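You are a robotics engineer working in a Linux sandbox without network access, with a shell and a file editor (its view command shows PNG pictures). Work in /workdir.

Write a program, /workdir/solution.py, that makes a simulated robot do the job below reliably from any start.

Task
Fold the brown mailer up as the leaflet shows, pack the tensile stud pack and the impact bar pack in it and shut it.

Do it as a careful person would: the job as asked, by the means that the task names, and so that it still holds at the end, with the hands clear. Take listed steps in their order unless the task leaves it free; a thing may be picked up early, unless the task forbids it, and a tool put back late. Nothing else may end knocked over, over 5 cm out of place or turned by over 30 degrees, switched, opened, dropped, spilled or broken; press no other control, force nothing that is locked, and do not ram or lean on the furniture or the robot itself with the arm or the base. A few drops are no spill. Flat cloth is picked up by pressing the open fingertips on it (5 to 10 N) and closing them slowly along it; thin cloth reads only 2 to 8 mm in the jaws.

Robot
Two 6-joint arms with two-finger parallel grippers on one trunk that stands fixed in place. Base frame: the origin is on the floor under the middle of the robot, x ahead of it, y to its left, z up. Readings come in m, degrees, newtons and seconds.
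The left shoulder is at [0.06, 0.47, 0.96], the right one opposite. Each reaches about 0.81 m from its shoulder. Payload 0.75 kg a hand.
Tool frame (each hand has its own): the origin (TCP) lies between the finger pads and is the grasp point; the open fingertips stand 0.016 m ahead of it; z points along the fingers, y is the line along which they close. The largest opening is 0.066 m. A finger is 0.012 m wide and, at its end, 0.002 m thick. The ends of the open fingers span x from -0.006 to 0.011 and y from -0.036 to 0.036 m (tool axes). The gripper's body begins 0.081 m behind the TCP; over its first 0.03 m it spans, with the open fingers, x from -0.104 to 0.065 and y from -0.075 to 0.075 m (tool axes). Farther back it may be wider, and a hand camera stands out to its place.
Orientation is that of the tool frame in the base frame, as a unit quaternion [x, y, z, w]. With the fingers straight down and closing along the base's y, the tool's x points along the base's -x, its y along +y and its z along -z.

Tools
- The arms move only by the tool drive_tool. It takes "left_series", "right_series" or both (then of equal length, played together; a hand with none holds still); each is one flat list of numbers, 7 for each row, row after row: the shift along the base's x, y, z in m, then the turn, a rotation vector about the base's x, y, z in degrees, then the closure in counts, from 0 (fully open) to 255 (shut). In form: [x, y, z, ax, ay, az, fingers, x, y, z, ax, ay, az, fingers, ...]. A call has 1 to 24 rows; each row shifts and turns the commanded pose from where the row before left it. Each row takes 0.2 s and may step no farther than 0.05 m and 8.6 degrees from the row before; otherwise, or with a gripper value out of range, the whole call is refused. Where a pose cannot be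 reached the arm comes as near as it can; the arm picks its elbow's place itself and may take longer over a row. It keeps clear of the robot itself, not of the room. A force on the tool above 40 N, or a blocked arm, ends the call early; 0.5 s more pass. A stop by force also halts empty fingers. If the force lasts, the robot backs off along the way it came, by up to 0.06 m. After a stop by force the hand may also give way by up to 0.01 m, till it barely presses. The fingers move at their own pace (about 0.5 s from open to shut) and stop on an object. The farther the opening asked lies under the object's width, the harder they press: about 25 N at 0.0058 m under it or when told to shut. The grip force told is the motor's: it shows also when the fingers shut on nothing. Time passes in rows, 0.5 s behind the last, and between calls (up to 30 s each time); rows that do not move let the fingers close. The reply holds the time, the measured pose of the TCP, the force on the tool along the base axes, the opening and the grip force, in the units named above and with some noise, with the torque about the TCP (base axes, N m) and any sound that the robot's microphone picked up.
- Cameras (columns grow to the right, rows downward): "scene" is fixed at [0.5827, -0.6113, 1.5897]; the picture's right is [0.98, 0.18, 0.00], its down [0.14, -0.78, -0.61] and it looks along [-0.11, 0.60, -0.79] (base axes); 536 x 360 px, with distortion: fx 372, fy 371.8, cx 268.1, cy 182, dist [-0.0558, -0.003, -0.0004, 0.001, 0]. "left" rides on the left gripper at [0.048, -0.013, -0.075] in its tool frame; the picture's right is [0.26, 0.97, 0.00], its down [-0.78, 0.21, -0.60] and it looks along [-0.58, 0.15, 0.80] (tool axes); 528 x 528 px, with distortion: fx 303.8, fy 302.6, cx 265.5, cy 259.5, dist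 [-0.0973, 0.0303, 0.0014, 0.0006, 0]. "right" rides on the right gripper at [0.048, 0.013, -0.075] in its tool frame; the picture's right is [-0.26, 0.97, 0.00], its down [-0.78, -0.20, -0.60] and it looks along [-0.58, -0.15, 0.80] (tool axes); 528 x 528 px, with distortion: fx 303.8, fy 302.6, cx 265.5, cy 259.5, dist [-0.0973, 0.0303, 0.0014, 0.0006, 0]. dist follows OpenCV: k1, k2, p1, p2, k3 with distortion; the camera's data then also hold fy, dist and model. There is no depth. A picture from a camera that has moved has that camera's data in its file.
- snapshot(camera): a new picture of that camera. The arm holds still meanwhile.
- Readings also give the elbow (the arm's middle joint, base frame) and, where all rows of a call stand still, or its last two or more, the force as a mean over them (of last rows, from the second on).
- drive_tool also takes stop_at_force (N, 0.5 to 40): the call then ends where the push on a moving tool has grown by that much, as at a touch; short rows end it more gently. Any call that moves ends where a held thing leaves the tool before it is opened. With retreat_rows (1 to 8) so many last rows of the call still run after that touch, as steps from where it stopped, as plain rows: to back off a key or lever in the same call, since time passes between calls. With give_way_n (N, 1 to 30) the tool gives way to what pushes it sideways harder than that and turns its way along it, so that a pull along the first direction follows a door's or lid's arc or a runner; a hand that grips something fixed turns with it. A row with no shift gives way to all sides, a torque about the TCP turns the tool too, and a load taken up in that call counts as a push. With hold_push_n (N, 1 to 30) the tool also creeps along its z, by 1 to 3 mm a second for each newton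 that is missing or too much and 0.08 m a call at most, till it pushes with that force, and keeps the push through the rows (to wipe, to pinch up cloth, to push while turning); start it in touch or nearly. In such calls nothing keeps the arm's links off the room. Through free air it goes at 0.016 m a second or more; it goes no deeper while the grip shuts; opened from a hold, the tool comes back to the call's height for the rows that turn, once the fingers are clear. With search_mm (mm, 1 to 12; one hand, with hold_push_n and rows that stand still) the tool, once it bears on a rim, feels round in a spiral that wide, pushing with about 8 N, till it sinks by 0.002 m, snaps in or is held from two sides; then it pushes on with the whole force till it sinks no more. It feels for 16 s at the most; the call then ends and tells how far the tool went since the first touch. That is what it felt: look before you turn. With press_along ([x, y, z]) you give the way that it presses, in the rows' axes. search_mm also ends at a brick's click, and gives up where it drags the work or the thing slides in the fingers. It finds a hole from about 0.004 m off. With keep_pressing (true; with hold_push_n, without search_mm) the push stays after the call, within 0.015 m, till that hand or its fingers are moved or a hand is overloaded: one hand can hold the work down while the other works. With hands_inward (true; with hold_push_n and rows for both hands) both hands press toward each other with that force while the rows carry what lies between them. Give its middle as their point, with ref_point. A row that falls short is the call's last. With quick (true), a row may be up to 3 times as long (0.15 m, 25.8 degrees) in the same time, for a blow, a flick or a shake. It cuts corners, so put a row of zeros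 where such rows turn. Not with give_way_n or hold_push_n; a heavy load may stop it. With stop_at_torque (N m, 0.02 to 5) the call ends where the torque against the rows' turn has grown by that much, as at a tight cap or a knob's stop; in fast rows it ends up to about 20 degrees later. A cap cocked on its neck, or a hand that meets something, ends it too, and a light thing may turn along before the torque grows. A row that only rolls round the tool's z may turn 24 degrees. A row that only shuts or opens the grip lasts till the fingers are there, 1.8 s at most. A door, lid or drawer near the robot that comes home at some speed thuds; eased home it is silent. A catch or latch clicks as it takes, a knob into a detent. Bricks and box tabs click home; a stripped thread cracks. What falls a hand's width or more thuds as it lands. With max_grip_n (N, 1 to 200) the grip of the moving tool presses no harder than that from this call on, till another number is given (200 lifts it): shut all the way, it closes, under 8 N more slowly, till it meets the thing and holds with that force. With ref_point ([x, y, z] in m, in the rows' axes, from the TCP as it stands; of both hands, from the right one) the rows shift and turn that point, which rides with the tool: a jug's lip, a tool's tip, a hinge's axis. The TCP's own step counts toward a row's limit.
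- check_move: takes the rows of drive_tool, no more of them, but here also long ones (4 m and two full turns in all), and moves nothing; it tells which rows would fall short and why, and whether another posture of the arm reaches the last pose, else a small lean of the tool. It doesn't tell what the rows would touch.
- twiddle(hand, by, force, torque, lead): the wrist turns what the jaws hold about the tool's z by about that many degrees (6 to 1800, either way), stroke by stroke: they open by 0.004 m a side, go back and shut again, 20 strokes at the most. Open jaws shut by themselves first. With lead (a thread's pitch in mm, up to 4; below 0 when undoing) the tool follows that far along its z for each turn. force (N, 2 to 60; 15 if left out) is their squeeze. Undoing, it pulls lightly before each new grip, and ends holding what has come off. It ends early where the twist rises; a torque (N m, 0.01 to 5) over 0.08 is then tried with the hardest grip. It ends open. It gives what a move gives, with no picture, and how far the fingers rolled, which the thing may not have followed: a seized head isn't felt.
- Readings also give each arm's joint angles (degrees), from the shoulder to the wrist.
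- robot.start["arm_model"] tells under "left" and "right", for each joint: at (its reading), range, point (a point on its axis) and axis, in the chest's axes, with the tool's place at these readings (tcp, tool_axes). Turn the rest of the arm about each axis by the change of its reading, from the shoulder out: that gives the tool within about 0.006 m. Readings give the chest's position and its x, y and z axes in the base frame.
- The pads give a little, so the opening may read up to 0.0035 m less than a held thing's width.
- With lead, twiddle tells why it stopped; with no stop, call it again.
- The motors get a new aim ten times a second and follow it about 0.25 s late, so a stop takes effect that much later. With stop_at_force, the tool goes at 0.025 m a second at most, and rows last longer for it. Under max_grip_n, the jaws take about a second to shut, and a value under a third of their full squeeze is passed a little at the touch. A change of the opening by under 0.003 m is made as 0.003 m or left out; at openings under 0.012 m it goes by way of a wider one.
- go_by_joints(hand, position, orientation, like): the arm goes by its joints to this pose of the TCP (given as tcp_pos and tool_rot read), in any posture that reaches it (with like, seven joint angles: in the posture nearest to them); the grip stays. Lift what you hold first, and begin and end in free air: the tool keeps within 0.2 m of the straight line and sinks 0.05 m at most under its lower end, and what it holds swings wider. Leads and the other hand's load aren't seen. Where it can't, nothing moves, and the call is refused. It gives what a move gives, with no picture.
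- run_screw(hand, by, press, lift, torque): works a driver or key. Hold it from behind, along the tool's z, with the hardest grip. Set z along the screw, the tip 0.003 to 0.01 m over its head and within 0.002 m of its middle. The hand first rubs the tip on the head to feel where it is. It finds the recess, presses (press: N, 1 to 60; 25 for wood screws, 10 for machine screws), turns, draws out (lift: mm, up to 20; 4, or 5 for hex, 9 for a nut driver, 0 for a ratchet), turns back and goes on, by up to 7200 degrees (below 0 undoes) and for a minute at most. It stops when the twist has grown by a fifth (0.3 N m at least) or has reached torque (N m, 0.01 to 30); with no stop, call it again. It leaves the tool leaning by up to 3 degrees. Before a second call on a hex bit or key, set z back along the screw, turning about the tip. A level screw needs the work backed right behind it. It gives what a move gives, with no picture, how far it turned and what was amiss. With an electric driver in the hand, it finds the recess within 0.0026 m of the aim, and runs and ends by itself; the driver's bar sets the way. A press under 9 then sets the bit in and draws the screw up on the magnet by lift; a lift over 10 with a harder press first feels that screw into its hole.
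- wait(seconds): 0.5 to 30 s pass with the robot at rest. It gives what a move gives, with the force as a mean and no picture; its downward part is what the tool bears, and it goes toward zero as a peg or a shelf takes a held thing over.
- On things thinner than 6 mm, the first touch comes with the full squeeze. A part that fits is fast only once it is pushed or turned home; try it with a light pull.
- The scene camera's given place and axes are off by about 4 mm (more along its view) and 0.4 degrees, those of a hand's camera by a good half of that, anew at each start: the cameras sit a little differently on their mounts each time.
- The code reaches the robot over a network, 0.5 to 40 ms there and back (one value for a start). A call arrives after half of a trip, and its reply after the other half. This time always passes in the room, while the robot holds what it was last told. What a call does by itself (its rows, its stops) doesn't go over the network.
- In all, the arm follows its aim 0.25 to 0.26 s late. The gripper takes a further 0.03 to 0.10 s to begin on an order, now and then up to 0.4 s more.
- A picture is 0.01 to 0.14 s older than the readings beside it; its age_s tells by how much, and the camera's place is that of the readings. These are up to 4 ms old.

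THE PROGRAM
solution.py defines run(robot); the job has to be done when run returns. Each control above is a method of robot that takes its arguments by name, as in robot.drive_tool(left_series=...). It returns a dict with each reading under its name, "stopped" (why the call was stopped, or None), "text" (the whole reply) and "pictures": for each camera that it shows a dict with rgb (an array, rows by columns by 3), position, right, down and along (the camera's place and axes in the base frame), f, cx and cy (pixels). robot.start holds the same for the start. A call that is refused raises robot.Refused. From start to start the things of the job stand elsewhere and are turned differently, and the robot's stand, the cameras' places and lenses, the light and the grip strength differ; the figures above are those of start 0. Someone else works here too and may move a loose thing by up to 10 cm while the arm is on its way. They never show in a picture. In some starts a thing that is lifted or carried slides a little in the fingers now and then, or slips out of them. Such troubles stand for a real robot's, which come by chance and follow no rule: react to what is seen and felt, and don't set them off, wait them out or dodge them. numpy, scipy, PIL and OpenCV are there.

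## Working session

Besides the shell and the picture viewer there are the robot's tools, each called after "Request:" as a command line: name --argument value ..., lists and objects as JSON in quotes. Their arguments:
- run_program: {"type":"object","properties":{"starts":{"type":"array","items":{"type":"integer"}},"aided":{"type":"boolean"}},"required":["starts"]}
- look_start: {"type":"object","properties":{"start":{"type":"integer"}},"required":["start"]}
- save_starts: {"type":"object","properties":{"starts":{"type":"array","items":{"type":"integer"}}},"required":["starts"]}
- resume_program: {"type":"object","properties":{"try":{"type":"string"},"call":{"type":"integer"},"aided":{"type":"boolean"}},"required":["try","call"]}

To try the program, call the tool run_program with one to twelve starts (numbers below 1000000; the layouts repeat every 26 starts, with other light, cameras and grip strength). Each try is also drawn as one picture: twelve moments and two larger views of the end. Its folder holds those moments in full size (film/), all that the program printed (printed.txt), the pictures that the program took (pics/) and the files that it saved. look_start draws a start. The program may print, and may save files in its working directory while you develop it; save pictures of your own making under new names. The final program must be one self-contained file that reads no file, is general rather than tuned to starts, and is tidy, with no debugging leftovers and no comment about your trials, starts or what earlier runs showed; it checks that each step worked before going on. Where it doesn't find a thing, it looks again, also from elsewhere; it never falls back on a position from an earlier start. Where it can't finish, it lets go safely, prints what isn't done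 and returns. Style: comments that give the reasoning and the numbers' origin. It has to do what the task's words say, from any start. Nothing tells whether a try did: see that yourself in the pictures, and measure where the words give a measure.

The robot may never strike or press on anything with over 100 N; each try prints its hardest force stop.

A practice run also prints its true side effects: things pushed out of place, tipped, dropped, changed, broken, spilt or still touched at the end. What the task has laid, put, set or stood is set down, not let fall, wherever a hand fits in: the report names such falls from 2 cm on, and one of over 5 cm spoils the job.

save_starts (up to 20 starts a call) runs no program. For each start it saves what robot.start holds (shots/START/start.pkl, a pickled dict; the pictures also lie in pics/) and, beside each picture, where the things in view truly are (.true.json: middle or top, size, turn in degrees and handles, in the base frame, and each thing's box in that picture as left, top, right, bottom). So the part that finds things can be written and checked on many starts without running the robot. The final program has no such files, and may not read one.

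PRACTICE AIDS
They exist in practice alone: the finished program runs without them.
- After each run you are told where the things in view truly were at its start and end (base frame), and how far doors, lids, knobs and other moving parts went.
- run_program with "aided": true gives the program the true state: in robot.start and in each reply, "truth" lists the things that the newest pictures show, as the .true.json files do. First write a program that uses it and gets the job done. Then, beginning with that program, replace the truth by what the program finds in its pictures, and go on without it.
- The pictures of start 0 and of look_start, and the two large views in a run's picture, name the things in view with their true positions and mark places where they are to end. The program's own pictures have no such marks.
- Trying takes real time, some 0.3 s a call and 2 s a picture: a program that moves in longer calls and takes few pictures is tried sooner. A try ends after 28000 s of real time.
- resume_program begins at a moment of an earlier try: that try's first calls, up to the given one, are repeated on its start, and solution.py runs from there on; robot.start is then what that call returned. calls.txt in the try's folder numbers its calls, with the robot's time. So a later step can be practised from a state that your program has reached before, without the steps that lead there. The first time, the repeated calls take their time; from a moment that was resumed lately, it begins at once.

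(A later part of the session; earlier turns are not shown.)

```bash
cd /workdir && cat dev/bot.py && cat dev/job.py
```

```text
HANDS=('left','right'); JI=[0,1,3,4,5,6]
SHORT={'front wall':'front','back wall':'back','lid':'lid','tuck flap':'tuck'}
for s_,k_ in(('left','L'),('right','R')):
    SHORT.update({s_+' front ear':'fear'+k_,s_+' back ear':'bear'+k_,s_+' outer wall':'outer'+k_,s_+' wall top':'top'+k_,s_+' inner wall':'inner'+k_,s_+' lid wing':'wing'+k_})
TIP=np.array([4.5,0,16.]); DELTA=np.array([.2,.85,.55,.25,.15,.4])
KP=np.array([1.45,4.6,4.3,.5,1.25,.2])
SH={'left':np.array([60,470,960.]),'right':np.array([60,-470,960.])}
LOGF=open('log.txt','w')
def log(*a): print(*a,file=LOGF,flush=True)
def interp(A,B,u): return pose(rot(rv(B[:3,:3]@A[:3,:3].T)*u)@A[:3,:3],A[:3,3]+u*(B-A)[:3,3])
def at(p,z,y,tip=TIP):
    R=frame(z,y); return pose(R,np.asarray(p,float)-R@tip)
def dirn(az,el):
    a,e=np.radians([az,el]); return np.array([np.cos(a)*np.cos(e),np.sin(a)*np.cos(e),-np.sin(e)])
def cnt(w): return float(np.clip(255*(1-w/66),0,255))
def hor(az): return dirn(az,0)
SAG=np.array([0,.118,.132,.36,.36,0]); F0=np.array([.305,.219,.391,.111,.096,.324]); F1=np.array([0,.4,.11,.3,.26,0])
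class Stop(Exception): pass
class Saver(pickle.Pickler):
    def persistent_id(s,o): return o.__name__ if isinstance(o,type) and o.__name__ in('Arm','Chain','Cam','Pack','Mailer','Shape','Label') else None
    def reducer_override(s,o): return (object.__new__,(type(o),),{k:v for k,v in vars(o).items() if k not in('soft','M')}) if type(o).__name__ in('Arm','Chain','Cam','Pack','Mailer','Shape','Label') else NotImplemented
class Loader(pickle.Unpickler):
    def persistent_load(s,n): return globals()[n]
def dump(o,f):
    with open(f,'wb') as F: Saver(F).dump(o)
def load(f): return Loader(open(f,'rb')).load()
class Arm:
    pt=TIP; pinching=lost=False
    def __init__(s,h,st):
        s.h=h; s.ch=s.told=Chain(st['arm_model'][h]); s.off=np.zeros(6); s.s=np.zeros(6); s.read(st)
        s.cmd=s.Tr.copy(); s.qd=s.q.copy(); s.qc=s.q.copy(); s.g=0; s.lens=Cam(st['pictures'][h]); s.lens.rgb=None; s.HE=inv(s.Tr)@s.lens.T0
        s.x=np.c_[np.zeros(6),np.ones(6)]; s.P=np.tile(np.diag([.2**2,.25**2]),(6,1,1)); s.f=np.zeros(3); s.qh=s.q.copy(); s.run=np.zeros(6); s.way=0.; s.fr=F0
    def read(s,r):
        h=s.h; s.Tr=pose(Rot.from_quat(r[h+'_tool_rot']).as_matrix(),np.array(r[h+'_tcp_pos'])*1000)
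        q=np.array(r[h+'_joint angles'])[JI]; A,J=s.told.jac(q); W=np.array([10,10,10,15,15,15.])
        e=np.r_[(s.Tr-A)[:3,3],rv(s.Tr[:3,:3]@A[:3,:3].T)]*W; J=J*W[:,None]
        s.q=q+np.linalg.solve(J.T@J+900*np.eye(6),J.T@e); s.F=np.array(r[h+'_contact_force']); s.w=r[h+'_grip_width']*1000
    @property
    def T(s): return s.ch.fk(s.q+s.off)
    @property
    def width(s): return 66*(1-s.g/255)
    @property
    def goal(s): return s.ch.fk(s.qd+s.off)
    @property
    def force(s):
        T,p,a=s.ch.fk(s.q+s.off,True); J=np.cross(a,ap(T,s.pt)-p)/1000; W=1/(KP*np.array([.15,.5,.4,.3,.25,.3]))
        return s.f+np.linalg.lstsq(J*W[:,None],KP*(s.qd-s.q)*W,rcond=None)[0]
    def row(s,T):
        q,e=s.ch.ik(T,s.qd+s.off); q=q-s.off
        if e>.5 or (q<s.ch.lim[:,0]+1).any() or (q>s.ch.lim[:,1]-1).any(): raise RuntimeError(f'{s.h} unreachable {T[:3,3]} {q} {e}')
        return s.rowq(q)
    def rowq(s,q):
        d=q-s.qh; mv=abs(d)>[.03,.03,.04,.1,.1,.2]; sg=np.where(mv,np.sign(d),s.s)
        s.run=np.where(sg==s.s,s.run,0)+abs(d)*mv; s.s=sg; s.qh=np.where(mv,q,s.qh); s.way+=abs(q-s.qd)[:5].max(); s.qd=q; return s.send()
    def lead(s):
        T,p,a=s.ch.fk(s.qd+s.off,True); push=np.einsum('ij,j->i',np.cross(a,ap(T,s.pt)-p),s.f)/1000/KP
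        sag=-SAG*s.ch.grav(s.qd+s.off); s.fr=s.s*(F0+F1*abs(sag+push*SAG*KP)); return sag+s.x[:,0]+s.fr*s.x[:,1]+push
    def send(s):
        s.qc=s.qd+s.lead(); C=s.told.fk(s.qc); r=[*((C-s.cmd)[:3,3]/1000),*rv(C[:3,:3]@s.cmd[:3,:3].T),s.g]; s.cmd=C; return r
    def learn(s):
        A,G=s.T,s.goal; e=np.linalg.norm(ap(A,TIP)-ap(G,TIP)); er=np.linalg.norm(rv(A[:3,:3]@G[:3,:3].T))
        if e>6 or er>2.5: log('  off aim',s.h,round(e,1),round(er,1))
        if e>14 or s.lost: s.qh=s.q.copy(); s.run*=0; return
        s.P[:,0,0]+=min(s.way,60)*.0005+.0002; s.way=0.
        for j in np.where(s.run>.3)[0]:
            H=np.array([1,s.fr[j]]); K=s.P[j]@H/(H@s.P[j]@H+[.09,.1,.15,.2,.17,.22][j]**2); s.x[j]+=K*np.clip(s.qd[j]-s.q[j],-.8,.8); s.P[j]-=np.outer(K,H@s.P[j])
        s.qh=s.q.copy(); s.run*=0
class Bot:
    holder=None; things={}; clicks=presses=0; ease=1.; pressed=False; busy=()
    def __init__(s,robot):
        s.r=robot; s.truth={}; s.true={}; s.ang=dict.fromkeys(HINGES,0.); s.n=0; s.scene=np.eye(4); s.latched=set(); s.packs=[]; s.packed=[]
        s.A={h:Arm(h,robot.start) for h in HANDS}; s.L,s.R=s.A['left'],s.A['right']; s.take(robot.start,0)
    def take(s,r,n=1):
        s.n+=n
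        if 'left_tcp_pos' in r:
            for a in s.A.values(): a.read(r)
        s.fresh=[]
        for t in r.get('truth',[]):
            s.truth[t['name']]=t; k=SHORT.get(t['name'][13:])
            if k: s.true[k]=t['now']; s.fresh.append(k)
        odd=[l for l in r['text'].split('\n') if not any(k in l for k in('stops so far','time:','_tcp_pos','_tool_rot','_contact_force','_mean force','_ft_torque','_grip_','_joint angles','_elbow','joints allow','chest ','taken'))]
        s.clicks+=sum(l.count('click') for l in r['text'].split('\n') if l.startswith('heard')); s.time=r.get('time',getattr(s,'time',0))
        if odd and n and not r.get('stopped'): log('  ODD',s.n,odd)
        return r
    def mark(s,name):
        dump({k:v for k,v in vars(s).items() if k!='r'},f'state_{s.n}.pkl'); log('MARK',name,'call',s.n,'t',round(s.time))
    @staticmethod
    def restore(robot,run,call):
        b=Bot.__new__(Bot); vars(b).update(load(f'/workdir/runs/{run}/state_{call}.pkl')); b.r=robot; b.take(robot.start,0); return b
    def B(s):
        m=s.truth['brown mailer']; return pose(rot([0,0,m['yaw']]),(m['centre'][0]*1000,m['centre'][1]*1000,741.4))
    def eye(s,h,T,w=66):
        """the hand's camera with the tool at T"""
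        a=s.A[h]; o=s.A[OTHER[h]]; cam=copy.copy(a.lens); cam.T=T@a.HE; cam.free=finger_mask(cam,a.HE,w); cam.arms=swept(o,[(o.T,o.w)]); return cam
    def snap(s,c):
        pic=s.take(s.r.snapshot(camera=c))['pictures'][c]
        if c in s.A: a=s.A[c]; cam=s.eye(c,a.T,a.w); cam.q=a.q.copy(); cam.rgb=pic['rgb']
        else: cam=Cam(pic); cam.T=s.scene@cam.T; cam.arms=np.vstack([swept(a,[(a.T,a.w)]) for a in s.A.values()])
        cam.name=c; return cam
    def drive(s,rows,**kw):
        A=np.array(list(rows.values()),float); k=np.maximum(np.linalg.norm(A[...,:3],axis=2)/.049,np.linalg.norm(A[...,3:6],axis=2)/8.5).max(0).astype(int)+1
        A[...,:6]/=k[:,None]; rows=dict(zip(rows,np.repeat(A,k,1))); i=0
        while i<k.sum():
            r=s.take(s.r.drive_tool(**{h+'_series':[float(x) for row in rr[i:i+24] for x in row] for h,rr in rows.items()},**kw))
            short=re.findall(r"([^:]*); short by ([\d.]+) m and ([\d.]+) deg",r['text'])
            if r['stopped']: log('STOP',s.n,r['stopped'][:60],i,k.sum(),[(a.F.round(),(a.Tr-a.cmd)[:3,3].round()) for a in s.A.values()])
            if 'held thing' in (r['stopped'] or ''): i+=int(re.search(r'row (\d+)',r['stopped'])[1]); continue
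            if r['stopped']:
                for a in s.A.values(): a.cmd=a.Tr.copy(); a.qd=a.q.copy(); a.qh=a.q.copy(); a.f=np.zeros(3); a.run*=0; a.lost=True
                s.ease=max(.7,s.ease*.87); raise Stop()
            for h in rows:
                a=s.A[h]
                if h+' hand out of reach' not in r['text']: continue
                a.lost=True; a.cmd[:3,:3]=a.Tr[:3,:3]
                if not(short and all('posture' in t and float(m)<.004 and float(d)<7 for t,m,d in short)): a.qd=a.q.copy(); a.qh=a.q.copy(); a.run*=0; a.cmd=a.told.fk(a.q+a.lead()); raise Stop()
            i+=24
        return r
    def go(s,left=None,right=None,v=150.,w=30.,hold=0,g={},free=True,**kw):
        P={h:[t if isinstance(t,tuple) else (t,None,None) for t in (T if isinstance(T,list) else [T])] for h,T in(('left',left),('right',right)) if T is not None}
        m=max(len(p) for p in P.values()); P={h:p+[p[-1]]*(m-len(p)) for h,p in P.items()}; rows={h:[] for h in P}
        for h in P: s.A[h].g=g.get(h,s.A[h].g)
        for k in range(m):
            S={h:s.A[h].goal for h in P}
            n=max(1,*[int(np.ceil(max(np.linalg.norm(ap(P[h][k][0],TIP)-ap(S[h],TIP))/v,np.linalg.norm(rv(P[h][k][0][:3,:3]@S[h][:3,:3].T))/w)*5-1e-6)) for h in P])
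            for h in P:
                a=s.A[h]; T,f,wd=P[h][k]; f0,g0=a.f,a.g; E=pose(p=a.pt)
                for u in (np.arange(n)+1)/n:
                    if f is not None: a.f=f0+u*(s.B0[:3,:3]@np.array(f,float)-f0)
                    if wd is not None: a.g=g0+u*(cnt(wd)-g0)
                    rows[h].append(a.row(interp(S[h]@E,T@E,u)@inv(E)))
                    if s.holder and s.holder[0] not in P:
                        o=s.A[s.holder[0]]; o.f=-EZ*s.holder[1]-.7*a.f*[1,1,0]; rows.setdefault(o.h,[]).append(o.send())
        for h in rows: rows[h]+=[[0]*6+[s.A[h].g]]*hold
        r=s.drive(rows,**kw)
        if free:
            for h in P: s.A[h].learn()
        return r
    def settle(s,*hands,tol=1.2,n=3):
        for _ in range(n):
            H=[h for h in hands if np.linalg.norm(ap(s.A[h].T,TIP)-ap(s.A[h].goal,TIP))>tol]
            if not H: break
            s.drive({h:[s.A[h].rowq(s.A[h].qd)] for h in H})
            for h in H: a=s.A[h]; a.run+=.3*(a.run>0); a.learn()
    def sync(s,h):
        a=s.A[h]; T=pose(p=[0,0,15])@a.Tr; s.take(s.r.go_by_joints(hand=h,position=[float(x) for x in T[:3,3]/1000],orientation=[float(x) for x in Rot.from_matrix(T[:3,:3]).as_quat()],like=[float(x) for x in np.insert(a.q,2,0)]))
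        a.cmd=T; a.qd=a.q.copy(); a.qh=a.q.copy(); a.lost=False
    def grip(s,h,g,n=3,**kw):
        s.A[h].g=g; return s.drive({h:[[0]*6+[g]]*n},**kw)
    def tip(s,h,tip=None): return ap(inv(s.B0)@s.A[h].T,s.A[h].pt if tip is None else tip)
    def say(s,tag,*names,hands=HANDS):
        m=s.truth.get('brown mailer',dict(centre=s.B0[:3,3]/1000,yaw=0,tilt=0)); d=ap(inv(s.B0),np.array(m['centre'])*1000)
        log(s.n,tag,*[f'{h[0]} tip {s.tip(h).round(1)} err {(s.tip(h)-ap(inv(s.B0)@s.A[h].goal,s.A[h].pt)).round(1)} P {(s.B0[:3,:3].T@s.A[h].force).round(1)}' for h in hands],'raw',*[round(np.linalg.norm(a.F)) for a in s.A.values()],'box',d.round(0),m['yaw'],m['tilt'],*[f"{n}={s.true.get(n)}{'' if n in s.fresh else '?'}" for n in names])
PARK={'left':pose(DOWN,[330,300,1020]),'right':pose(DOWN,[330,-300,1020])}
def rest_height(b,p):
    """the height of the middle of a pack that lies flat at p"""
    inside=lambda T,*half:(abs(ap(inv(T),p)[:2])<half).all()
    return b.B0[2,3]+(15.1 if inside(b.board,75,100) else 9.9 if inside(b.B0,92,60) else 7.1 if inside(b.mat,200,200) else 5.1)
def pack_view(b,P,earlier):
    a=b.R; p=P.T[:3,3]; T,q,c=view_poses(b,'right',p,(200,250,300),90); D=(T@a.HE)[:,:3,3]-p; far=np.linalg.norm(D,axis=1); c=c+far/40+(np.linalg.norm(D[:,:2],axis=1)/D[:,2])**2*3+abs(q-a.qd).max(1)/50
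    for cam in earlier: c=c+over(np.linalg.norm(D/far[:,None]-unit(cam.T[:3,3]-p),axis=1),.4,9)*25
    travel(b,'right',T[c.argmin()],66); b.take(b.r.wait(seconds=.5)); return b.snap('right')
STOW=pose(DOWN,[280,-520,1020])
def see_pack(b,P):
    cams=[]; share=0
    for k in range(5):
        L=P.label(); L.T[2,3]=b.B0[2,3]+12
        if k in(2,4) and share<.4: travel(b,'right',STOW); search(L,b.snap('scene'),grid((230,800,5),(-420,300,5),(0,180,8)),3,24); P.T=L.T
        cam=pack_view(b,P,cams); cams.append(cam); L=P.label(); L.T[2,3]=rest_height(b,L.T[:3,3])
        if not P.seen or search(L,cam,near(L.T,36,3,36,4),2.5,32)<.5: search(L,cam,near(P.T,130,4,88,5),2.5,24)
        L.T[2,3]=rest_height(b,L.T[:3,3]); search(L,cam,near(L.T,12,1.5,6,2),2.5,32); share=refine(L,[cam],(5,5,.5,.3,.3,4),(5,3,2,2))
        if b.truth:
            t=b.truth[P.name]; T=pose(rot(EZ*t['yaw']),np.array(t['centre'])*1000); dump((cam,P.name,T),f'pack_{b.n}.pkl'); log('  see',P.name[:3],k,'%.2f'%share,T[:3,3].round(),t['yaw'],t['tilt'],'err',(L.T-T)[:3,3].round(1),round(wrap(yaw_of(L.T)-t['yaw'],180),1),'in box',ap(inv(b.B()),T[:3,3]).round(),round(wrap(t['yaw']-yaw_of(b.B()),180)))
        if share>.4:
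            moved=np.linalg.norm((L.T-P.T)[:2,3]); P.T=pose(rot(EZ*yaw_of(L.T)),L.T[:3,3]); P.seen=True
            if moved<70 and share>.7-.1*k: return
    raise Stop()
def nudge(b,W):
    R=Hand(b,'right'); R.arrive(W[:2]); R.say('above'); R.follow(W[2:4],v=20); R.say('on'); R.follow(W[4:-2],v=30); R.say('nudged'); R.follow(W[-2:],v=60)
def in_hand(b,P):
    """looks whether the pack is where it should be before or between the fingers, and corrects its pose"""
    cam=b.snap('right'); L=P.label(); share=refine(L,[cam],(4,4,1.5,3,3,3),(25,16,10,6,3,2)); D=L.T-P.T; log('  held %.2f'%share,L.count,round(b.R.w),D[:3,3].round(1),rv(L.T[:3,:3]@P.T[:3,:3].T).round(1),*[('true',(np.array(b.truth[P.name]['centre'])*1000-L.T[:3,3]).round(1),b.truth[P.name]['tilt'])]*bool(b.truth)); dump((cam,P.name,P.T),f'held_{b.n}.pkl')
    if share>.3: P.T=L.T
    return share>.3
def carry(b,P,W):
    R=Hand(b,'right'); R.arrive(W[:2]); T0=P.T; seen=in_hand(b,P); d=(P.T-T0)[:3,3]*[1,1,0]; P.T=pose(p=d)@T0; need(seen and np.linalg.norm(d)<10); X=pose(p=d)
    R.go(X@W[2].T,v=80); b.settle('right'); pinch(b,'right',10); R.say('grip'); need(abs(R.a.w-P.size[1])<5); y=b.R.T[:3,1]*[1,1,0]; P.T=pose(p=y*(y@(b.R.T-P.T)[:3,3]))@P.T; rel=inv(b.R.T)@P.T
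    def check(): P.T=b.R.T@rel; need(abs(R.a.w-P.size[1])<5); in_hand(b,P); return inv(b.R.T)@P.T
    R.go(X@W[3].T,v=60); rel=check(); R.go(*[w.T for w in W[4:10]],v=120); b.settle('right'); R.say('over'); rel=check()
    R.go(W[10].T,v=100); R.go(W[11].T,v=20,hold=1,free=False); R.say('down'); T=b.R.T@rel; P.T=pose(rot(EZ*yaw_of(T)),T[:3,3]); release(b,'right',P.size[1]+7); R.go(W[12].T,v=40)
def push_back(b):
    R=Hand(b,'right'); b.grip('right',255,3); U=ANY[ANY[:,2,2]<-.8]
    S=[At(R.aim,[R.R],pt=R.a.pt)]+[At(p,U,n=EY,cost=(U[:,0,1]*3)**2) for p in((0,-26,36),(0,-31,9),(0,15,9),(0,5,40),(0,0,90))]
    W=R.plan(S,'push',turn=25); R.follow(W[1:3],free=True); R.follow(W[3:4],v=25); R.follow(W[4:],free=True)
def in_box(b,P): p=ap(inv(b.B0),P.cloud); return (abs(p[:,:2])<(93,63)).all() and p[:,2].max()<42
def fetch(b,P,G,o):
    """packs the pack if the mailer is ready for it; before that, only brings it to where it can be taken then"""
    R=Hand(b,'right'); travel(b,'left',PARK['left'])
    for k in range(6):
        see_pack(b,P); P.packed=len(b.latched)==2 and in_box(b,P)
        if P.packed: return
        if not o.packed and (k==0 or kind=='nudge' or Q is o): see_pack(b,o)
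        kind,Q,W,T,c,low=choose_move(b,P,G,[o]); log('move',kind,Q.name,round(c),low,T[:3,3].round(),round(yaw_of(T))); need(c<200)
        if kind=='in' and len(b.latched)<2: P.handy=True; return
        if kind=='nudge': nudge(b,W); P.T=T; continue
        carry(b,Q,W); Q.moves+=1
        if kind=='in' and P is b.packs[0]: P.packed=True; push_back(b); P.T=b.B0@pose(p=[0,35,10])
        else: R.go(R.T(R.aim+EZ*70))
def wings(b):
    L,R=Hand(b,'left'),Hand(b,'right'); L.names=R.names=('wingL','wingR','lid','back','tuck')
    def let_go(s,sx): release(b,s.h); p=s.aim-s.R[:,2]*30; s.go(s.T(p),s.T(p+(sx*35,0,10)),s.T(p+(sx*45,0,70)),v=60)
    WL=L.plan(wing_way(b,'L',b.ang['lid']),'wing',avoid=(),same=True); WR=R.plan(wing_way(b,'R',-2),'wing',avoid=(),same=True)
    L.arrive(WL[:2]); glance(b,'right'); L.follow(WL[2:3],80,free=True); b.settle('left'); pinch(b,'left'); L.say('pinched'); L.follow(WL[3:6],v=40); b.ang['lid']=-2; L.say('up',True)
    R.arrive(WR[:3]); pinch(b,'right'); R.say('pinched')
    b.go(left=[w.T for w in WL[6:16]],right=[w.T for w in WR[6:16]],v=40,w=25,free=False); b.ang.update(lid=46,wingL=90,wingR=90); L.dwell(10); let_go(L,-1); L.say('L free',True)
    W=L.plan(lid_way(b,-10,75,(47,54,61,68)),'lid'); L.arrive(W[:2]); L.follow(W[2:3],v=25,hold=2); let_go(R,1); R.say('R free',True)
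    L.follow(W[3:],v=40,hold=2); L.dwell(25); L.say('held',True); b.ang['lid']=52; L.follow(W[-2:0:-1],loaded=False,v=50); L.leave(); look(b,lid=(-10,75),tuck=(-14,14),wingL=(0,96,4),wingR=(0,96,4))
def tuck(b):
    L,R=Hand(b,'left'),Hand(b,'right'); L.names=R.names=('wingL','wingR','lid','back','tuck'); t0=b.ang['tuck']; T=[]
    if t0<35: T=R.plan(tuck_way(b,'R'),'tuck',avoid=(),same=True); b.ang['tuck']=50
    C=R.plan(corner_way(b,1),'corner',avoid=(),same=True); b.ang['tuck']=t0
    S=L.plan(backstop_way(b),'stop',avoid=volume(b,'right',T+C),same=True); L.arrive(S[:2]); glance(b,'right'); L.follow(S[2:],v=20,hold=1); L.say('stop'); b.holder=('left',0)
    if T:
        R.arrive(T[:3]); pinch(b,'right'); R.say('pinched'); R.follow(T[4:10],w=30); R.say('bent',True)
        R.dwell(10); R.follow(T[10:12]); release(b,'right'); b.ang['tuck']=50; R.follow(T[13:],v=60,free=True); R.look(lid=(36,70),tuck=(0,80)); b.mark('creased')
    C=R.plan(corner_way(b,1),'corner',same=True); R.arrive(C[:2])
    R.trace(C[2:],v=30,tag='corner',snap=(3,6,9)); R.dwell(15); R.say('dwelt',True)
    b.ang.update(lid=73,tuck=100); R.leave(); L.leave(); look(b,lid=(40,94),tuck=(20,116,3))
def press_home(b):
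    L=Hand(b,'left'); L.names=('wingL','wingR','lid','back','tuck','front')
    W=L.plan(lid_way(b,0,95,(b.ang['lid'],82,91),4),'lid'); L.arrive(W[:2]); L.follow(W[2:],v=25,hold=2)
    L.to(L.p,f=-EZ*8,hold=3); L.dwell(25); b.ang.update(lid=91,tuck=89); b.pressed=True; L.leave(); look(b,lid=(60,96,1))
STAGES=['loosen','back','front','sides','close']
def position(b,stage):
    for _ in range(4):
        W=choose_pose(b,STAGES[STAGES.index(stage):])
        if not W: break
        log('position',stage,[(*map(round,T[:2,3]),round(yaw_of(T))) for T in W]); (move_box if b.ang['back']>60 else shift)(b,W[0])
def withdraw(b):
    b.holder=None
    for h in HANDS:
        s=Hand(b,h); s.a.qd=s.a.q.copy(); s.a.f=O; b.drive({h:[s.a.send()]})
        if s.a.pinching: release(b,h,min(66,s.a.w+12))
        try: s.leave()
        except (Stop,RuntimeError): log('withdraw',*where())
    D=b.busy and b.busy[0][:5]=='outer' and Side(b.busy[0][-1])
    if D and b.ang[b.busy[0]]>80: look(b,slack=18,either=(D.rolled,D.sprung))
    else: look(b,slack=18,**{n:(b.ang[n]-40,b.ang[n]+40,3) for n in b.busy})
def step(b,name,stage,busy,done,op,tries=4,needed=True):
    tried=False; b.ease=1.
    for k in range(tries):
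        if done(): break
        tried=True; b.mark(name); log('=====',name,k)
        try: b.busy=(); stage and position(b,stage); b.busy=busy; op()
        except (Stop,RuntimeError): log('FAILED',*where()); withdraw(b)
    tried and log('DONE' if done() else 'GAVE UP',name,{k:round(v) for k,v in (b.true or b.ang).items() if k in busy or k in('front','back','lid')}); need(done() or not needed)
def job(b,last=''):
    A=lambda n:b.ang[n]; eared=lambda:max(A(e+k) for e in('fear','bear') for k in'LR')>40; T,I=b.packs
    steps=[('loosen','loosen',('front',),lambda:A('front')>7,lambda:loosen_front(b)),('back','back',('back','lid'),lambda:A('back')>70 or eared(),lambda:raise_back(b)),('front','front',('front',),lambda:A('front')>72 or eared(),lambda:raise_front(b))]
    steps+=[('ears'+k,'sides',('fear'+k,'bear'+k),lambda k=k:min(A('fear'+k),A('bear'+k))>=75,lambda k=k:fold_ears(b,k)) for k in'RL']+[('side'+k,'sides',Side(k).names,lambda k=k:k in b.latched,lambda k=k:latch_side(b,k)) for k in'RL']
    get={T:lambda:fetch(b,T,pose(p=[0,-5,10]),I),I:lambda:fetch(b,I,pose(rot(EZ*90),[30,-19,10]),T)}
    steps=[('ready '+P.name[:3],None,(),lambda P=P:P.handy or A('back')>30,get[P],2,False) for P in sorted(b.packs,key=lambda P:np.linalg.norm(P.T[:3,3]-SH['right']))]+steps
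    steps+=[(P.name[:3],'close',(),lambda P=P:P.packed,get[P]) for P in b.packs]
    steps+=[('wings','close',('lid','wingL','wingR'),lambda:A('lid')>42 and min(A('wingL'),A('wingR'))>60,lambda:(look(b),wings(b))),('tuck','close',('lid','tuck'),lambda:A('tuck')>80,lambda:tuck(b)),('press','close',('lid',),lambda:b.pressed and A('lid')+A('back')>172,lambda:press_home(b))]
    for s in steps:
        step(b,*s)
        if s[0]==last: break
    b.mark('end')
def begin(robot):
    b=Bot(robot); survey(b); b.packs=[Pack(n,b.board) for n in KINDS]
    for P in b.packs: see_pack(b,P)
    look(b); return b
```

```bash
cd /workdir && cat dev/geo.py dev/plan2.py dev/stage.py dev/res.py; cat b.sh lg.sh l.sh sum.sh
```

```text
import re, numpy as np, cv2, pickle, json, copy, time
from scipy.spatial.transform import Rotation as Rot
from scipy import ndimage
from scipy.optimize import least_squares
np.set_printoptions(precision=2, suppress=True, linewidth=200)
EX,EY,EZ=np.eye(3)
def unit(v):
    v=np.asarray(v,float); return v/np.linalg.norm(v)
def rv(R): return np.degrees(Rot.from_matrix(R).as_rotvec())
def rot(v): return Rot.from_rotvec(np.radians(v)).as_matrix()
def pose(R=np.eye(3),p=(0,0,0)):
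    T=np.eye(4); T[:3,:3]=R; T[:3,3]=p; return T
def inv(T): return pose(T[:3,:3].T,-T[:3,:3].T@T[:3,3])
def ap(T,P): return np.asarray(P,float)@T[:3,:3].T+T[:3,3]
def about(p,v):
    R=rot(v); p=np.asarray(p,float); return pose(R,p-R@p)
def frame(z,y):
    z=unit(z); y=np.asarray(y,float); y=unit(y-z*(y@z)); return np.column_stack([np.cross(y,z),y,z])
DOWN=frame([0,0,-1],[0,1,0])

THICK=2.8
def mirror(half): return half+[(-x,y) for x,y in half[::-1]]
def build_panels():
    P={}
    def add(n,parent,hp,d,poly): P[n]=dict(parent=parent,at=np.array([*hp,0.]),axis=np.cross([*d,0.],EZ),out=np.array([*d,0.]),poly=np.array(poly,float))
    add('base',None,(0,0),(1,0),mirror([(98.3,-61.5),(98.3,61.5)]))
    add('front','base',(0,-61.5),(0,-1),mirror([(95.3,-61.5),(95.3,-120.4),(10.5,-120.4),(9.1,-115.2),(5.3,-111.3)])+[(0,-110)][:0])
    add('back','base',(0,61.5),(0,1),mirror([(95.3,61.5),(95.3,120.6)]))
    add('lid','back',(0,120.6),(0,1),mirror([(87.3,120.6),(87.3,240.1)]))
    add('tuck','lid',(0,240.1),(0,1),mirror([(82.5,240.1),(82.5,270.6),(80.8,279),(76.1,286.2),(68.9,290.9),(60.5,292.6)]))
    for s,k in((-1,'L'),(1,'R')):
        f=lambda poly,t=1:[(s*x,t*y) for x,y in poly]
        ear=[(94.9,64.3),(149,64.3),(152.5,68),(152.5,102.5),(128,116.5),(94.9,118.7)]
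        add('fear'+k,'front',(s*94.9,-90),(s,0),f(ear,-1))
        add('bear'+k,'back',(s*94.9,90),(s,0),f(ear))
        add('outer'+k,'base',(s*98.3,0),(s,0),f([(98.3,-63),(157.4,-63),(157.4,63),(98.3,63)]))
        add('top'+k,'outer'+k,(s*157.4,0),(s,0),f([(157.4,-59.7),(164.1,-59.7),(164.1,59.7),(157.4,59.7)]))
        add('inner'+k,'top'+k,(s*164.1,0),(s,0),f([(164.1,-59.7),(221.7,-56.5),(221.7,56.5),(164.1,59.7)]))
        add('wing'+k,'lid',(s*87,180),(s,0),f([(87,123),(100,125),(110,131.5),(120,142.5),(130,157.5),(137.2,173),(137.2,215.8),(87,233.7)]))
    return P
PANELS=build_panels(); NAMES=list(PANELS); HINGES=NAMES[1:]
SLOTS=[np.array([(s*89.6,t*19.6),(s*93.7,t*19.6),(s*93.7,t*44.8),(s*89.6,t*44.8)]) for s in(-1,1) for t in(-1,1)]
def panel_poses(B,ang):
    T={'base':B}
    for n in HINGES:
        p=PANELS[n]; T[n]=T[p['parent']]@about(p['at'],p['axis']*ang.get(n,0.))
    return T
class Cam:
    def __init__(s,pic):
        s.rgb=pic['rgb']; s.size=s.rgb.shape[1::-1]; s.free=None; s.arms=(); R=np.column_stack([pic['right'],pic['down'],pic['along']]); U,_,V=np.linalg.svd(R)
        s.T0=pose(U@V,np.array(pic['position'])*1000); s.T=s.T0.copy()
        s.K=np.array([[pic['f'],0,pic['cx']],[0,pic.get('fy',pic['f']),pic['cy']],[0,0,1.]]); s.dist=np.array(pic.get('dist',np.zeros(5)),float)
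    def px(s,P):
        Q=ap(inv(s.T),P); z=np.maximum(Q[...,2],1e-3); x=Q[...,0]/z; y=Q[...,1]/z; r=x*x+y*y; k1,k2,p1,p2,k3=s.dist
        r=np.minimum(r,2.5); g=1+k1*r+k2*r*r+k3*r**3
        return np.stack([s.K[0,0]*(x*g+2*p1*x*y+p2*(r+2*x*x))+s.K[0,2],s.K[1,1]*(y*g+p1*(r+2*y*y)+2*p2*x*y)+s.K[1,2]],-1)
def samp(im,uv): return cv2.remap(im,uv[...,0].astype(np.float32),uv[...,1].astype(np.float32),cv2.INTER_LINEAR,borderMode=cv2.BORDER_REPLICATE)
class Chain:
    def __init__(s,m,chest=(0,0,960.)):
        j=[0,1,3,4,5,6]; s.at=np.array(m['at'])[j]; s.lim=np.array(m['range'])[j]
        s.pt=np.array(m['point'])[j]*1000+chest; s.ax=np.array([unit(m['axis'][k]) for k in j])
        U,_,V=np.linalg.svd(np.array(m['tool_axes']).T); s.T0=pose(U@V,np.array(m['tcp'])*1000+chest)
    def moved(s,X):
        c=copy.copy(s); c.pt=ap(X,s.pt); c.ax=s.ax@X[:3,:3].T; c.T0=X@s.T0; return c
    def fk(s,q,full=False):
        T=np.eye(4); pts=[]; axs=[]
        for p,a,d in zip(s.pt,s.ax,q-s.at):
            pts.append(ap(T,p)); axs.append(T[:3,:3]@a); T=T@about(p,a*d)
        return (T@s.T0,np.array(pts),np.array(axs)) if full else T@s.T0
    def jac(s,q):
        T,p,a=s.fk(q,True); return T,np.vstack([np.cross(a,T[:3,3]-p).T*np.pi/180,a.T])
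    def ik(s,T,q):
        q=np.array(q,float)
        for _ in range(60):
            A,J=s.jac(q); e=np.r_[(T-A)[:3,3],rv(T[:3,:3]@A[:3,:3].T)]
            if abs(e).max()<1e-3: break
            d=np.linalg.solve(J.T@J+1e-4*np.eye(6),J.T@e); q+=d/max(1,abs(d).max()/15)
        return q,abs(e).max()
    def grav(s,q):
        T,p,a=s.fk(q,True); u=unit(p[2]-p[1])
        L=[(p[1]+226*u-24*np.cross(a[1],u),.8,1),(p[2]+(p[4]-p[2])*.49,1.11,2),(ap(T,[0,0,-106]),1.12,5)]
        return sum(np.einsum('ij,ij->i',np.cross(c-p,-EZ*9.81e-3*m),a)*(np.arange(6)<=last) for c,m,last in L)
def spin(axis,deg):
    K=np.cross(np.eye(3),axis); t=np.radians(deg)[...,None,None]; return np.eye(3)+np.sin(t)*K+(1-np.cos(t))*(K@K)
def arc(c,r,th,out,up=EZ,off=0.):
    t=np.radians(th); e=np.cos(t)*out+np.sin(t)*up; n=np.sin(t)*out-np.cos(t)*up; return np.asarray(c,float)+r*e+off*n
def place(x,y,yaw): return pose(rot([0,0,yaw]),[x,y,741.4])
class Reach:
    def __init__(s,ch):
        T,p,a=ch.fk(np.zeros(6),True); s.ch=ch; s.S=p[1]; s.a=a; s.R0=T[:3,:3]; s.w=ap(inv(T),p[4]); s.er=np.cross(a[1],EZ)
        s.L=np.linalg.norm([p[2]-p[1],p[4]-p[2]],axis=1); s.p0=[np.arctan2(-d[2],d@s.er) for d in(p[2]-p[1],p[4]-p[2])]
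        s.E=np.column_stack([a[3],a[4],np.cross(a[3],a[4])])
    def __call__(s,T):
        W=T[:,:3,:3]@s.w+T[:,:3,3]; d=W-s.S; x,y=d@s.er,d@s.a[1]; az=np.degrees(np.arctan2(y,x)); r=np.hypot(x,y); D=np.hypot(r,d[:,2]); l1,l2=s.L
        pit=np.arctan2(-d[:,2],r); p1=pit-np.arccos(np.clip((D*D+l1*l1-l2*l2)/(2*D*l1),-1,1)); p2=pit+np.arccos(np.clip((D*D+l2*l2-l1*l1)/(2*D*l2),-1,1))
        q2=np.degrees(p1-s.p0[0]); q23=np.degrees(p2-s.p0[1]); A=spin(EZ,az); M=s.E.T@np.swapaxes(A@spin(s.a[1],q23),1,2)@T[:,:3,:3]@s.R0.T@s.E
        q=np.column_stack([az*s.a[0][2],q2,q23-q2,*np.degrees([np.arctan2(M[:,1,0],-M[:,2,0]),np.arccos(np.clip(M[:,0,0],-1,1)),np.arctan2(M[:,0,1],M[:,0,2])])])
        elbow=s.S+l1*(np.cos(p1)[:,None]*(A@s.er)-np.sin(p1)[:,None]*EZ)
        return q,W,elbow,l1+l2-D
FINGER=np.array([(4.5,1.5,12,4),(4.5,4,-2,9),(2,9,-22,15),(-12,13,-46,15),(12,13,-46,15),(0,13,-66,20)],float)
BODY=np.array([(0,y,-88,24) for y in(-56,-20,20,56)]+[(48,0,-77,22),(-45,0,-108,30),(-78,0,-108,30),(0,0,-120,34),(0,0,-160,36),(0,0,-200,36)],float)
FOREARM=np.array([.17,.34,.5,.67,.84,1]); RAD=np.r_[FINGER[:,3],FINGER[:,3],BODY[:,3],[32]*6]; NF=2*len(FINGER)
BOXES=np.array([(0,0,-87.5,25,75,12.5),(45,0,-77,20,28,15),(-64.5,0,-110,39.5,28,29.5),(0,0,-165,32,36,65)],np.float32)
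CORNERS=np.array([(x,y,16.) for x in(0,9.5) for y in(-2,2)])
def balls(a,T,w):
    q,W,E,slack=Reach(a.ch)(T); F=FINGER[:,:3]+[0,w/2,0]; C=np.vstack([F,F*[1,-1,1],BODY[:,:3]])
    return np.concatenate([C@np.swapaxes(T[:,:3,:3],1,2)+T[:,None,:3,3],W[:,None]+(E-W)[:,None]*FOREARM[:,None]],1),q,slack
def gap_box(P,T,half,rad=RAD):
    d=abs((P-T[:3,3])@T[:3,:3])-half; return np.linalg.norm(np.maximum(d,0),axis=-1)+np.minimum(d.max(-1),0)-rad
def hand_gaps(T,w,P):
    """least distances of the points P from the fingers and from the gripper's body, for each pose"""
    if not len(P): return np.full((2,len(T)),99.)
    P=P[np.linalg.norm(P-T[:,:3,3].mean(0),axis=1)<290]
    if not len(P): return np.full((2,len(T)),99.)
    R=T[:,:3,:3].astype(np.float32); P=(P-T[0,:3,3]).astype(np.float32); o=np.einsum('ni,nij->jn',T[:,:3,3]-T[0,:3,3],T[:,:3,:3]).astype(np.float32)
    x,y,z=[R[:,:,k]@P.T-o[k][:,None] for k in range(3)]; y=abs(y); t=y-np.float32(w/2); a=16-z; f=np.maximum(-t,-a)
    for g in((t-2-.39*a)/1.073,(x-10-.27*a)/1.036,(-x-.5-.42*a)/1.085,np.maximum(t,abs(x))-27,a-97): np.maximum(f,g,out=f)
    body=np.min([np.maximum(np.maximum(abs(x-c[0])-c[3],y-c[4]),abs(z-c[2])-c[5]).min(1) for c in BOXES],0)
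    return np.array([f.min(1),body])
def panel_points(poly,step=7.,grid=16.):
    P=[a+(b-a)*u for a,b in zip(poly,np.roll(poly,-1,0)) for u in np.arange(0,1,1/np.ceil(np.linalg.norm(b-a)/step))]; lo,hi=poly.min(0),poly.max(0)
    P+=[(x,y) for x in np.arange(lo[0]+grid/2,hi[0],grid) for y in np.arange(lo[1]+grid/2,hi[1],grid) if cv2.pointPolygonTest(poly.astype(np.float32),(x,y),True)>4]
    return np.c_[P,np.zeros(len(P))]
CLOUD={n:panel_points(p['poly']) for n,p in PANELS.items()}
def card(B,ang,names=HINGES):
    T=panel_poses(np.eye(4),ang); P=np.vstack([np.zeros((0,3))]+[ap(T[n],CLOUD[n]) for n in names]); return ap(B,P[P[:,2]>4])
PLATE=(pose(p=[30,0,800]),np.array([150,600,30.]))
EASY=dict(mount=30,elbow=10,reach=30,limit=12,wrist=20,plate=25,table=15,things=25,hands=35,body=25,finger=9,touch=12)
def penalty(m): return sum(10*(np.maximum(1-v/EASY[k],0))**2+100*(v<-5*(k=='finger')) for k,v in m.items())
def margins(b,h,T,w,cloud,touch=(),avoid=None,keep=None,things=None):
    a=b.A[h]; P,q,slack=balls(a,T,w); lim=a.ch.lim; qq=q-a.off
    m=dict(mount=(np.linalg.norm(P[:,:-3,:2]-SH[h][:2],axis=2)-RAD[:-3]).min(1)-80,elbow=160-q[:,2],reach=slack-12,limit=np.minimum(qq-lim[:,0],lim[:,1]-qq).min(1)-2,wrist=q[:,4]-10,plate=gap_box(P,*PLATE).min(1)-3,table=(P[:,NF:,2]-RAD[NF:]).min(1)-b.B0[2,3])
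    things=(standing(b)+lying(b) if b.things else ()) if things is None else things
    if things: m['things']=np.min([gap_box(P,*t).min(1) for t in things],0)
    k=np.arange(len(T))
    def prune(n):
        nonlocal k,m,P
        if keep is not None and len(k)>n: i=np.argsort(penalty(m)+keep[k])[:n]; k=k[i]; P=P[i]; m={n_:v[i] for n_,v in m.items()}
    prune(1500)
    if avoid is None: o=b.A[OTHER[h]]; avoid=swept(o,[(o.goal,o.width)])
    if len(avoid):
        Q=P.reshape(-1,3); d=np.sqrt(np.maximum((Q*Q).sum(1)[:,None]+(avoid[:,:3]**2).sum(1)-2*Q@avoid[:,:3].T,0))-avoid[:,3]; m['hands']=(d.min(1).reshape(len(P),-1)-RAD).min(1)
    prune(900); f,body=hand_gaps(T[k],w,cloud)-1.4; ft,bt=hand_gaps(T[k],w,touch)-1.4
    m.update(finger=f,body=np.minimum(body,bt)-2,touch=ft+12)
    return m,q[k],k
OTHER=dict(left='right',right='left')
def swept(a,poses):
    S=np.vstack([np.c_[balls(a,T[None],w)[0][0],RAD] for T,w in poses]); return S[np.unique(np.round(S/[14,14,14,6]),axis=0,return_index=True)[1]]
def all_orientations(top=72,step=9,roll=15):
    R=[]
    for l in range(0,top+1,step):
        n=max(1,round(360*np.sin(np.radians(l))/step))
        for az in np.arange(n)*360/n: R.append(rot(hor(az+90)*l)@spin(EZ,np.arange(0,360,roll))@DOWN)
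    return np.concatenate(R)
ANY=all_orientations()
def tilted(out,lean,side,flip): return rot(np.cross(EZ,out)*lean)@rot(out*side)@frame(-EZ,out*flip)
class At:
    """one waypoint with its choice of tool orientations, in the box frame"""
    def __init__(s,p,R=ANY,w=0.,pt=TIP,n=None,cost=0.,ang={},touch=(),skip=(),back=0.,f=(0,0,0),things=None,B=None):
        s.R=R=np.asarray(R); s.w=w; s.ang=ang; s.touch=touch; s.skip=skip; s.f=np.asarray(f,float); s.things=things; s.cost=cost+np.zeros(len(R)); s.pt=np.broadcast_to(np.asarray(pt,float),(len(R),3))
        s.p=np.asarray(p,float)-back*R[:,:,2]
        if n is not None: s.p=s.p-np.outer((np.einsum('nij,kj,i->nk',R,CORNERS-TIP,n)).max(1),n)
        s.T=np.tile(np.eye(4),(len(R),1,1)); s.T[:,:3,:3]=R; s.T[:,:3,3]=s.p-np.einsum('nij,nj->ni',R,s.pt); s.B=B
class Way:
    """the chosen pose of a waypoint"""
    @property
    def T(s): return (s.b.B0 if s.B is None else s.B)@s.local
    def __init__(s,b,at,i): s.b=b; s.B=at.B; s.local=at.T[i]; s.R=at.R[i]; s.p=at.p[i]; s.pt=at.pt[i]; s.w=at.w; s.f=at.f; s.ang=at.ang; s.i=i
def plan(b,h,S,tag='',avoid=None,extra=(),turn=30.,stiff=1.,strict=True,same=False):
    """the chain of orientations through the waypoints S that keeps best clear and turns least"""
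    def scene(s):
        B=b.B0 if s.B is None else s.B; ang={**b.ang,**s.ang}; names=[n for n in HINGES if n not in s.touch and n not in s.skip]
        M=b.B0 if B is I4 else B; return B,np.vstack([card(M,ang,names),*extra]),card(M,ang,s.touch)
    C=[scene(s) for s in S]; L=[]; picks=[]
    if same:
        bound=sum(penalty(margins(b,h,B@s.T,s.w,(),(),(),None,s.things)[0])+s.cost for s,(B,_,_) in zip(S,C)); order=np.argsort(bound); total=np.inf
        for k in np.array_split(order,len(order)//400+1):
            if bound[k[0]]>=min(total,150) and picks: break
            M=[margins(b,h,B@s.T[k],s.w,cloud,touch,avoid,None,s.things) for s,(B,cloud,touch) in zip(S,C)]; c=sum(penalty(m)+s.cost[k] for s,(m,_,_) in zip(S,M))+sum(200*(abs(u[1]-v[1]).max(1)>60) for u,v in zip(M,M[1:])); i=c.argmin()
            if c[i]<total: total=c[i]; picks=[(k[i],q[i],{n:v[i] for n,v in m.items()}) for m,q,_ in M]
    else:
        for s,(B,cloud,touch) in zip(S,C):
            m,q,k=margins(b,h,B@s.T,s.w,cloud,touch,avoid,s.cost,s.things); c=penalty(m)+s.cost[k]; R=s.R[k].reshape(-1,9); prev=None
            if L:
                c0,q0,R0=L[-1][:3]; d=np.degrees(np.arccos(np.clip((R@R0.T-1)/2,-1,1))); dq=np.max([abs(q[:,j,None]-q0[:,j]) for j in(3,5)],0)
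                t=c0+200*(dq>60)+stiff*(d/12)**2+(dq/40)**2+200*(d>turn); prev=t.argmin(1); c=c+t.min(1)
            L.append((c,q,R,prev,k,m))
        i=L[-1][0].argmin(); total=L[-1][0][i]
        for c,q,R,prev,k,m in L[::-1]:
            picks.insert(0,(k[i],q[i],{n:v[i] for n,v in m.items()})); i=i if prev is None else prev[i]
    out=[]; low={}
    for s,(B,_,_),(i,q,m) in zip(S,C,picks):
        out.append(Way(b,s,i)); out[-1].q=q; out[-1].low={n:round(v) for n,v in m.items() if v<EASY[n]*.6}
        for n,v in m.items(): low[n]=min(low.get(n,99),v)
    b.last=total; b.low={k:round(v) for k,v in low.items() if v<EASY[k]*.6}
    if tag: log('plan',tag,h,round(total),b.low)
    if strict and total>=100+10*len(S): raise Stop()
    return out
def travel(b,h,T,w=None,v=55.,extra=()):
    if b.A[h].lost: b.sync(h)
    a=b.A[h]; rc=Reach(a.ch); q0=a.qd+a.off; q1=a.ch.ik(T,rc(T[None])[0][0])[0]; cloud=np.vstack([card(b.B0,b.ang),*extra]); w0=a.width; w=w0 if w is None else w; best=None
    def lifted(T,z,pull):
        p=T[:3,3]; return rc(pose(T[:3,:3],p+[0,0,z]+pull*unit((SH[h]-p)*[1,1,0]))[None])[0][0]
    for cost,z,pull in((0,0,0),(1,60,0),(2,60,80),(2.5,130,40),(3,130,140),(4,200,120),(4.5,60,200),(5,260,200)):
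        K=[q0,q1] if z==0 else [q0,lifted(a.goal,z,pull),lifted(T,z,pull),q1]; Q=[]
        for qa,qb in zip(K,K[1:]):
            n=int((abs(qb-qa)*[1.9,1.9,1.5,1.2,1.2,1]).max()/(v/5)*1.3)+1; Q+=list(qa+(qb-qa)*((np.arange(n)+1)/n)[:,None])
        m,*_=margins(b,h,np.array([a.ch.fk(q) for q in Q]),max(w,w0),cloud); m['body']=np.minimum(m['body'],m.pop('finger')); c=penalty(m).max()+cost
        if not best or c<best[0]: best=(c,Q,m)
        if best[0]<=cost+.5: break
    if best[0]>8: log('travel',h,{k:round(x.min()) for k,x in best[2].items() if x.min()<EASY[k]*.6})
    a.g=cnt(w); rows=[]
    Q=[q0]+best[1]
    for q in Q[1:-1]+[Q[-2]+(Q[-1]-Q[-2])*u for u in(.55,.85,1)]:
        q=q-a.off; A,C=a.ch.fk(a.qd),a.ch.fk(q); n=int(max(np.linalg.norm((A-C)[:3,3])/40,np.linalg.norm(rv(A[:3,:3].T@C[:3,:3]))/7))+1; qa=a.qd
        rows+=[a.rowq(qa+(q-qa)*(k+1)/n) for k in range(n)]
    b.drive({h:rows}); a.learn()
def over(v,lo,hi): return np.maximum(np.maximum(lo-v,v-hi),0)
STAGE=dict(via=lambda x,y,a:(over(x,260,395)/10)**2+(over(y,10,200)/10)**2,
    loosen=lambda x,y,a:0*x,
    back=lambda x,y,a:(over(x,240,385)/10)**2+(over(y,10,235)/10)**2+(over(a,-66,-8)/3)**2,
    front=lambda x,y,a:(over(x,335,390)/8)**2+(over(y,10,210)/12)**2+(over(a,-66,-46)/3)**2+(over(x+y+3*a,0,344)/15)**2,
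    sides=lambda x,y,a:(over(x,345,385)/10)**2+(over(y,25,120)/10)**2+(over(a,-94,-85)/2)**2,
    close=lambda x,y,a:(over(x,365,385)/12)**2+(over(y,35,62)/10)**2+(over(a,-88,-80)/3)**2)
def pose_row(T): return V(*T[:2,3],yaw_of(T))[None]
def footprint(ang):
    T=panel_poses(I4,ang); P=np.vstack([ap(T[n],panel_points(PANELS[n]['poly'],18.,999.)) for n in NAMES]); return P[P[:,2]<25]*[1,1,0]
def laid(X,P):
    c,s=np.cos(np.radians(X[:,2:])),np.sin(np.radians(X[:,2:])); return np.stack([X[:,:1]+c*P[:,0]-s*P[:,1],X[:,1:2]+s*P[:,0]+c*P[:,1],0*c*P[:,0]+750],-1)
def board_gap(b,X,P): Q=laid(X,P); return np.min([gap_box(Q,T,h+EZ*20,0).min(1) for T,h in lying(b)],0)
def plate_gap(X,wall):
    P=np.vstack([card(I4,{wall:t},[wall[0]+'earL']) for t in range(30,150,6)]); P=P[P[:,2]>27]; return laid(X,P[cv2.convexHull(P[:,:2].astype(np.float32),returnPoints=False)[:,0]])[...,0].min(1)-180
def pose_cost(b,X,stage):
    """how badly the mailer lies at X (rows of x, y, yaw) for a stage"""
    on_mat=lambda *P:ap(inv(b.mat),laid(X,V(*P)))[...,:2]; c=STAGE[stage](*X.T)
    c=c+(over(on_mat((98,-61),(-98,-61))[...,1].min(1),-265,999)/15)**2+(over(on_mat((60,0),(-60,0))[...,1].min(1),-215,999)/10)**2+(over(abs(on_mat((0,0))[:,0]).max(1),0,160)/25)**2
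    rim=lambda *P:(abs(abs(on_mat(*P)).max(2)-193)<11).sum(1)*1.5
    if stage=='loosen':
        P=[(x,-120) for x in(75,40,-40,-75)]; Q=laid(X,V(*P)); c=(np.minimum((over(on_mat(*P)[...,1],-999,-221)/3)**2,7)+(over(Q[...,0]-.3*np.maximum(Q[...,1],0),205,999)/5)**2).min(1)+pose_cost(b,X,'back')
    elif stage=='back': c=c+(over(on_mat((-112,225))[:,0,1],-999,118)/5)**2+(over(plate_gap(X,'back'),-8,999)/10)**2
    else: c=c+(over(on_mat((-137,140),(137,140))[...,1].max(1),-999,215 if stage=='front' else 170)/10)**2
    if stage=='front': c=c+(over(plate_gap(X,'front'),8,999)/2)**2+(over(board_gap(b,X,V((80,-135))),25,999)/8)**2
    if stage=='sides': c=c+rim((222,0),(-222,0))+(over(board_gap(b,X,V((235,0))),30,999)/10)**2
    return c
LOW,STEP,SIZE=V(235,5,-98),V(10,10,4),(18,24,23)
def choose_pose(b,stages):
    """where the mailer should lie for the first of these stages (and the later ones, if that costs little), and the way there"""
    X0=V(*b.B0[:2,3],yaw_of(b.B0)); P=footprint(b.ang); X=LOW+STEP*np.indices(SIZE).reshape(3,-1).T; gap0=board_gap(b,X0[None],P)[0]
    gap=np.concatenate([board_gap(b,x,P) for x in np.array_split(X,20)]); least=min(gap0-1.5,10)
    cost=lambda X:pose_cost(b,X,stages[0])+sum(np.minimum(pose_cost(b,X,s),3)*.6 for s in stages[1:])
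    far=lambda A,B:np.linalg.norm((A-B)*[1,1,2.5],axis=-1); c=cost(X)+(over(gap,20,999)/8)**2+100*(gap<5)+2+far(X,X0)/150; stay=cost(X0[None])[0]+(over(gap0,12,999)/8)**2*(b.ang['back']>60)
    def clear(A,B):
        Q=A+(B-A)*np.linspace(.1,1,10)[:,None,None]; return ndimage.map_coordinates(gap.reshape(SIZE),np.moveaxis((Q-LOW)/STEP,-1,0),order=1,mode='nearest').min(0)>=least
    M=X[clear(X0,X)&(pose_cost(b,X,'via')<2)]
    for i in np.argsort(c)[:300]:
        if c[i]>=stay: break
        if clear(X0,X[i][None])[0]: return [place(*X[i])]
        via=M[clear(M,X[i])]
        if len(via): return [place(*via[(far(via,X0)+far(via,X[i])).argmin()]),place(*X[i])]
    return []
def resume(robot):
    import glob,os
    t=robot.start['time']; p=np.array(robot.start['left_tcp_pos'])*1000; found=[]
    for f in glob.glob('/workdir/runs/*/log.txt'):
        for m in re.finditer(r'MARK .* call (\d+) t (\d+)',open(f).read()):
            s=f'{os.path.dirname(f)}/state_{m[1]}.pkl'
            if abs(int(m[2])-t)<3 and os.path.exists(s):
                v=load(s); found.append((np.linalg.norm(v['A']['left'].Tr[:3,3]-p)+np.linalg.norm(v['A']['right'].Tr[:3,3]-np.array(robot.start['right_tcp_pos'])*1000),s))
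    d,s=min(found); log('RESUME',s,round(d,2)); b=Bot.__new__(Bot); vars(b).update(load(s)); b.r=robot; b.take(robot.start,0); return b
# sh b.sh eN   or   sh b.sh r LAST (resume, run up to step LAST)
cd /workdir/dev
if [ "$1" = r ]; then (cat geo.py bot.py plan2.py ops.py see.py look.py packs.py stage.py job.py res.py; echo "def main(robot): job(resume(robot),'$2')") > /workdir/solution.py
else cat geo.py bot.py plan2.py ops.py see.py look.py packs.py stage.py job.py res.py $1.py > /workdir/solution.py; fi
# sh lg.sh [dir] : compact log
d=${1:-$(ls -d /workdir/runs/* | tail -1)}; sed 's/ raw [0-9]* [0-9]*//; s/  */ /g; s/\[ /[/g; s/\. / /g; s/\.\]/]/g; s/ w=[0-9]* [lr] tip//' $d/log.txt | cut -c1-${2:-150}
# sh l.sh [dir] [width]: log without the noise
sh lg.sh "$1" ${2:-150} | grep -vE 'off aim|glance|^plan|^MARK' | sed 's/ err [^P]*P / P /; s/line [0-9]*, in //g'
# sum.sh N : one line per step for the last N runs
for d in $(ls -d /workdir/runs/* | tail -${1:-1}); do echo "$(basename $d): $(grep -E '^=====' $d/log.txt | awk '{printf "%s ", $2}')| $(grep -E '^(DONE|GAVE)' $d/log.txt | tail -1 | tr -d "',:" | cut -c1-${2:-60})"; grep -E '^(STOP|FAILED)' $d/log.txt | sed 's/File "[^"]*", //g; s/[^ ]*solution.py", //g; s/line [0-9]*, in //g' | cut -c1-150 | sed 's/^/    /'; done
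```

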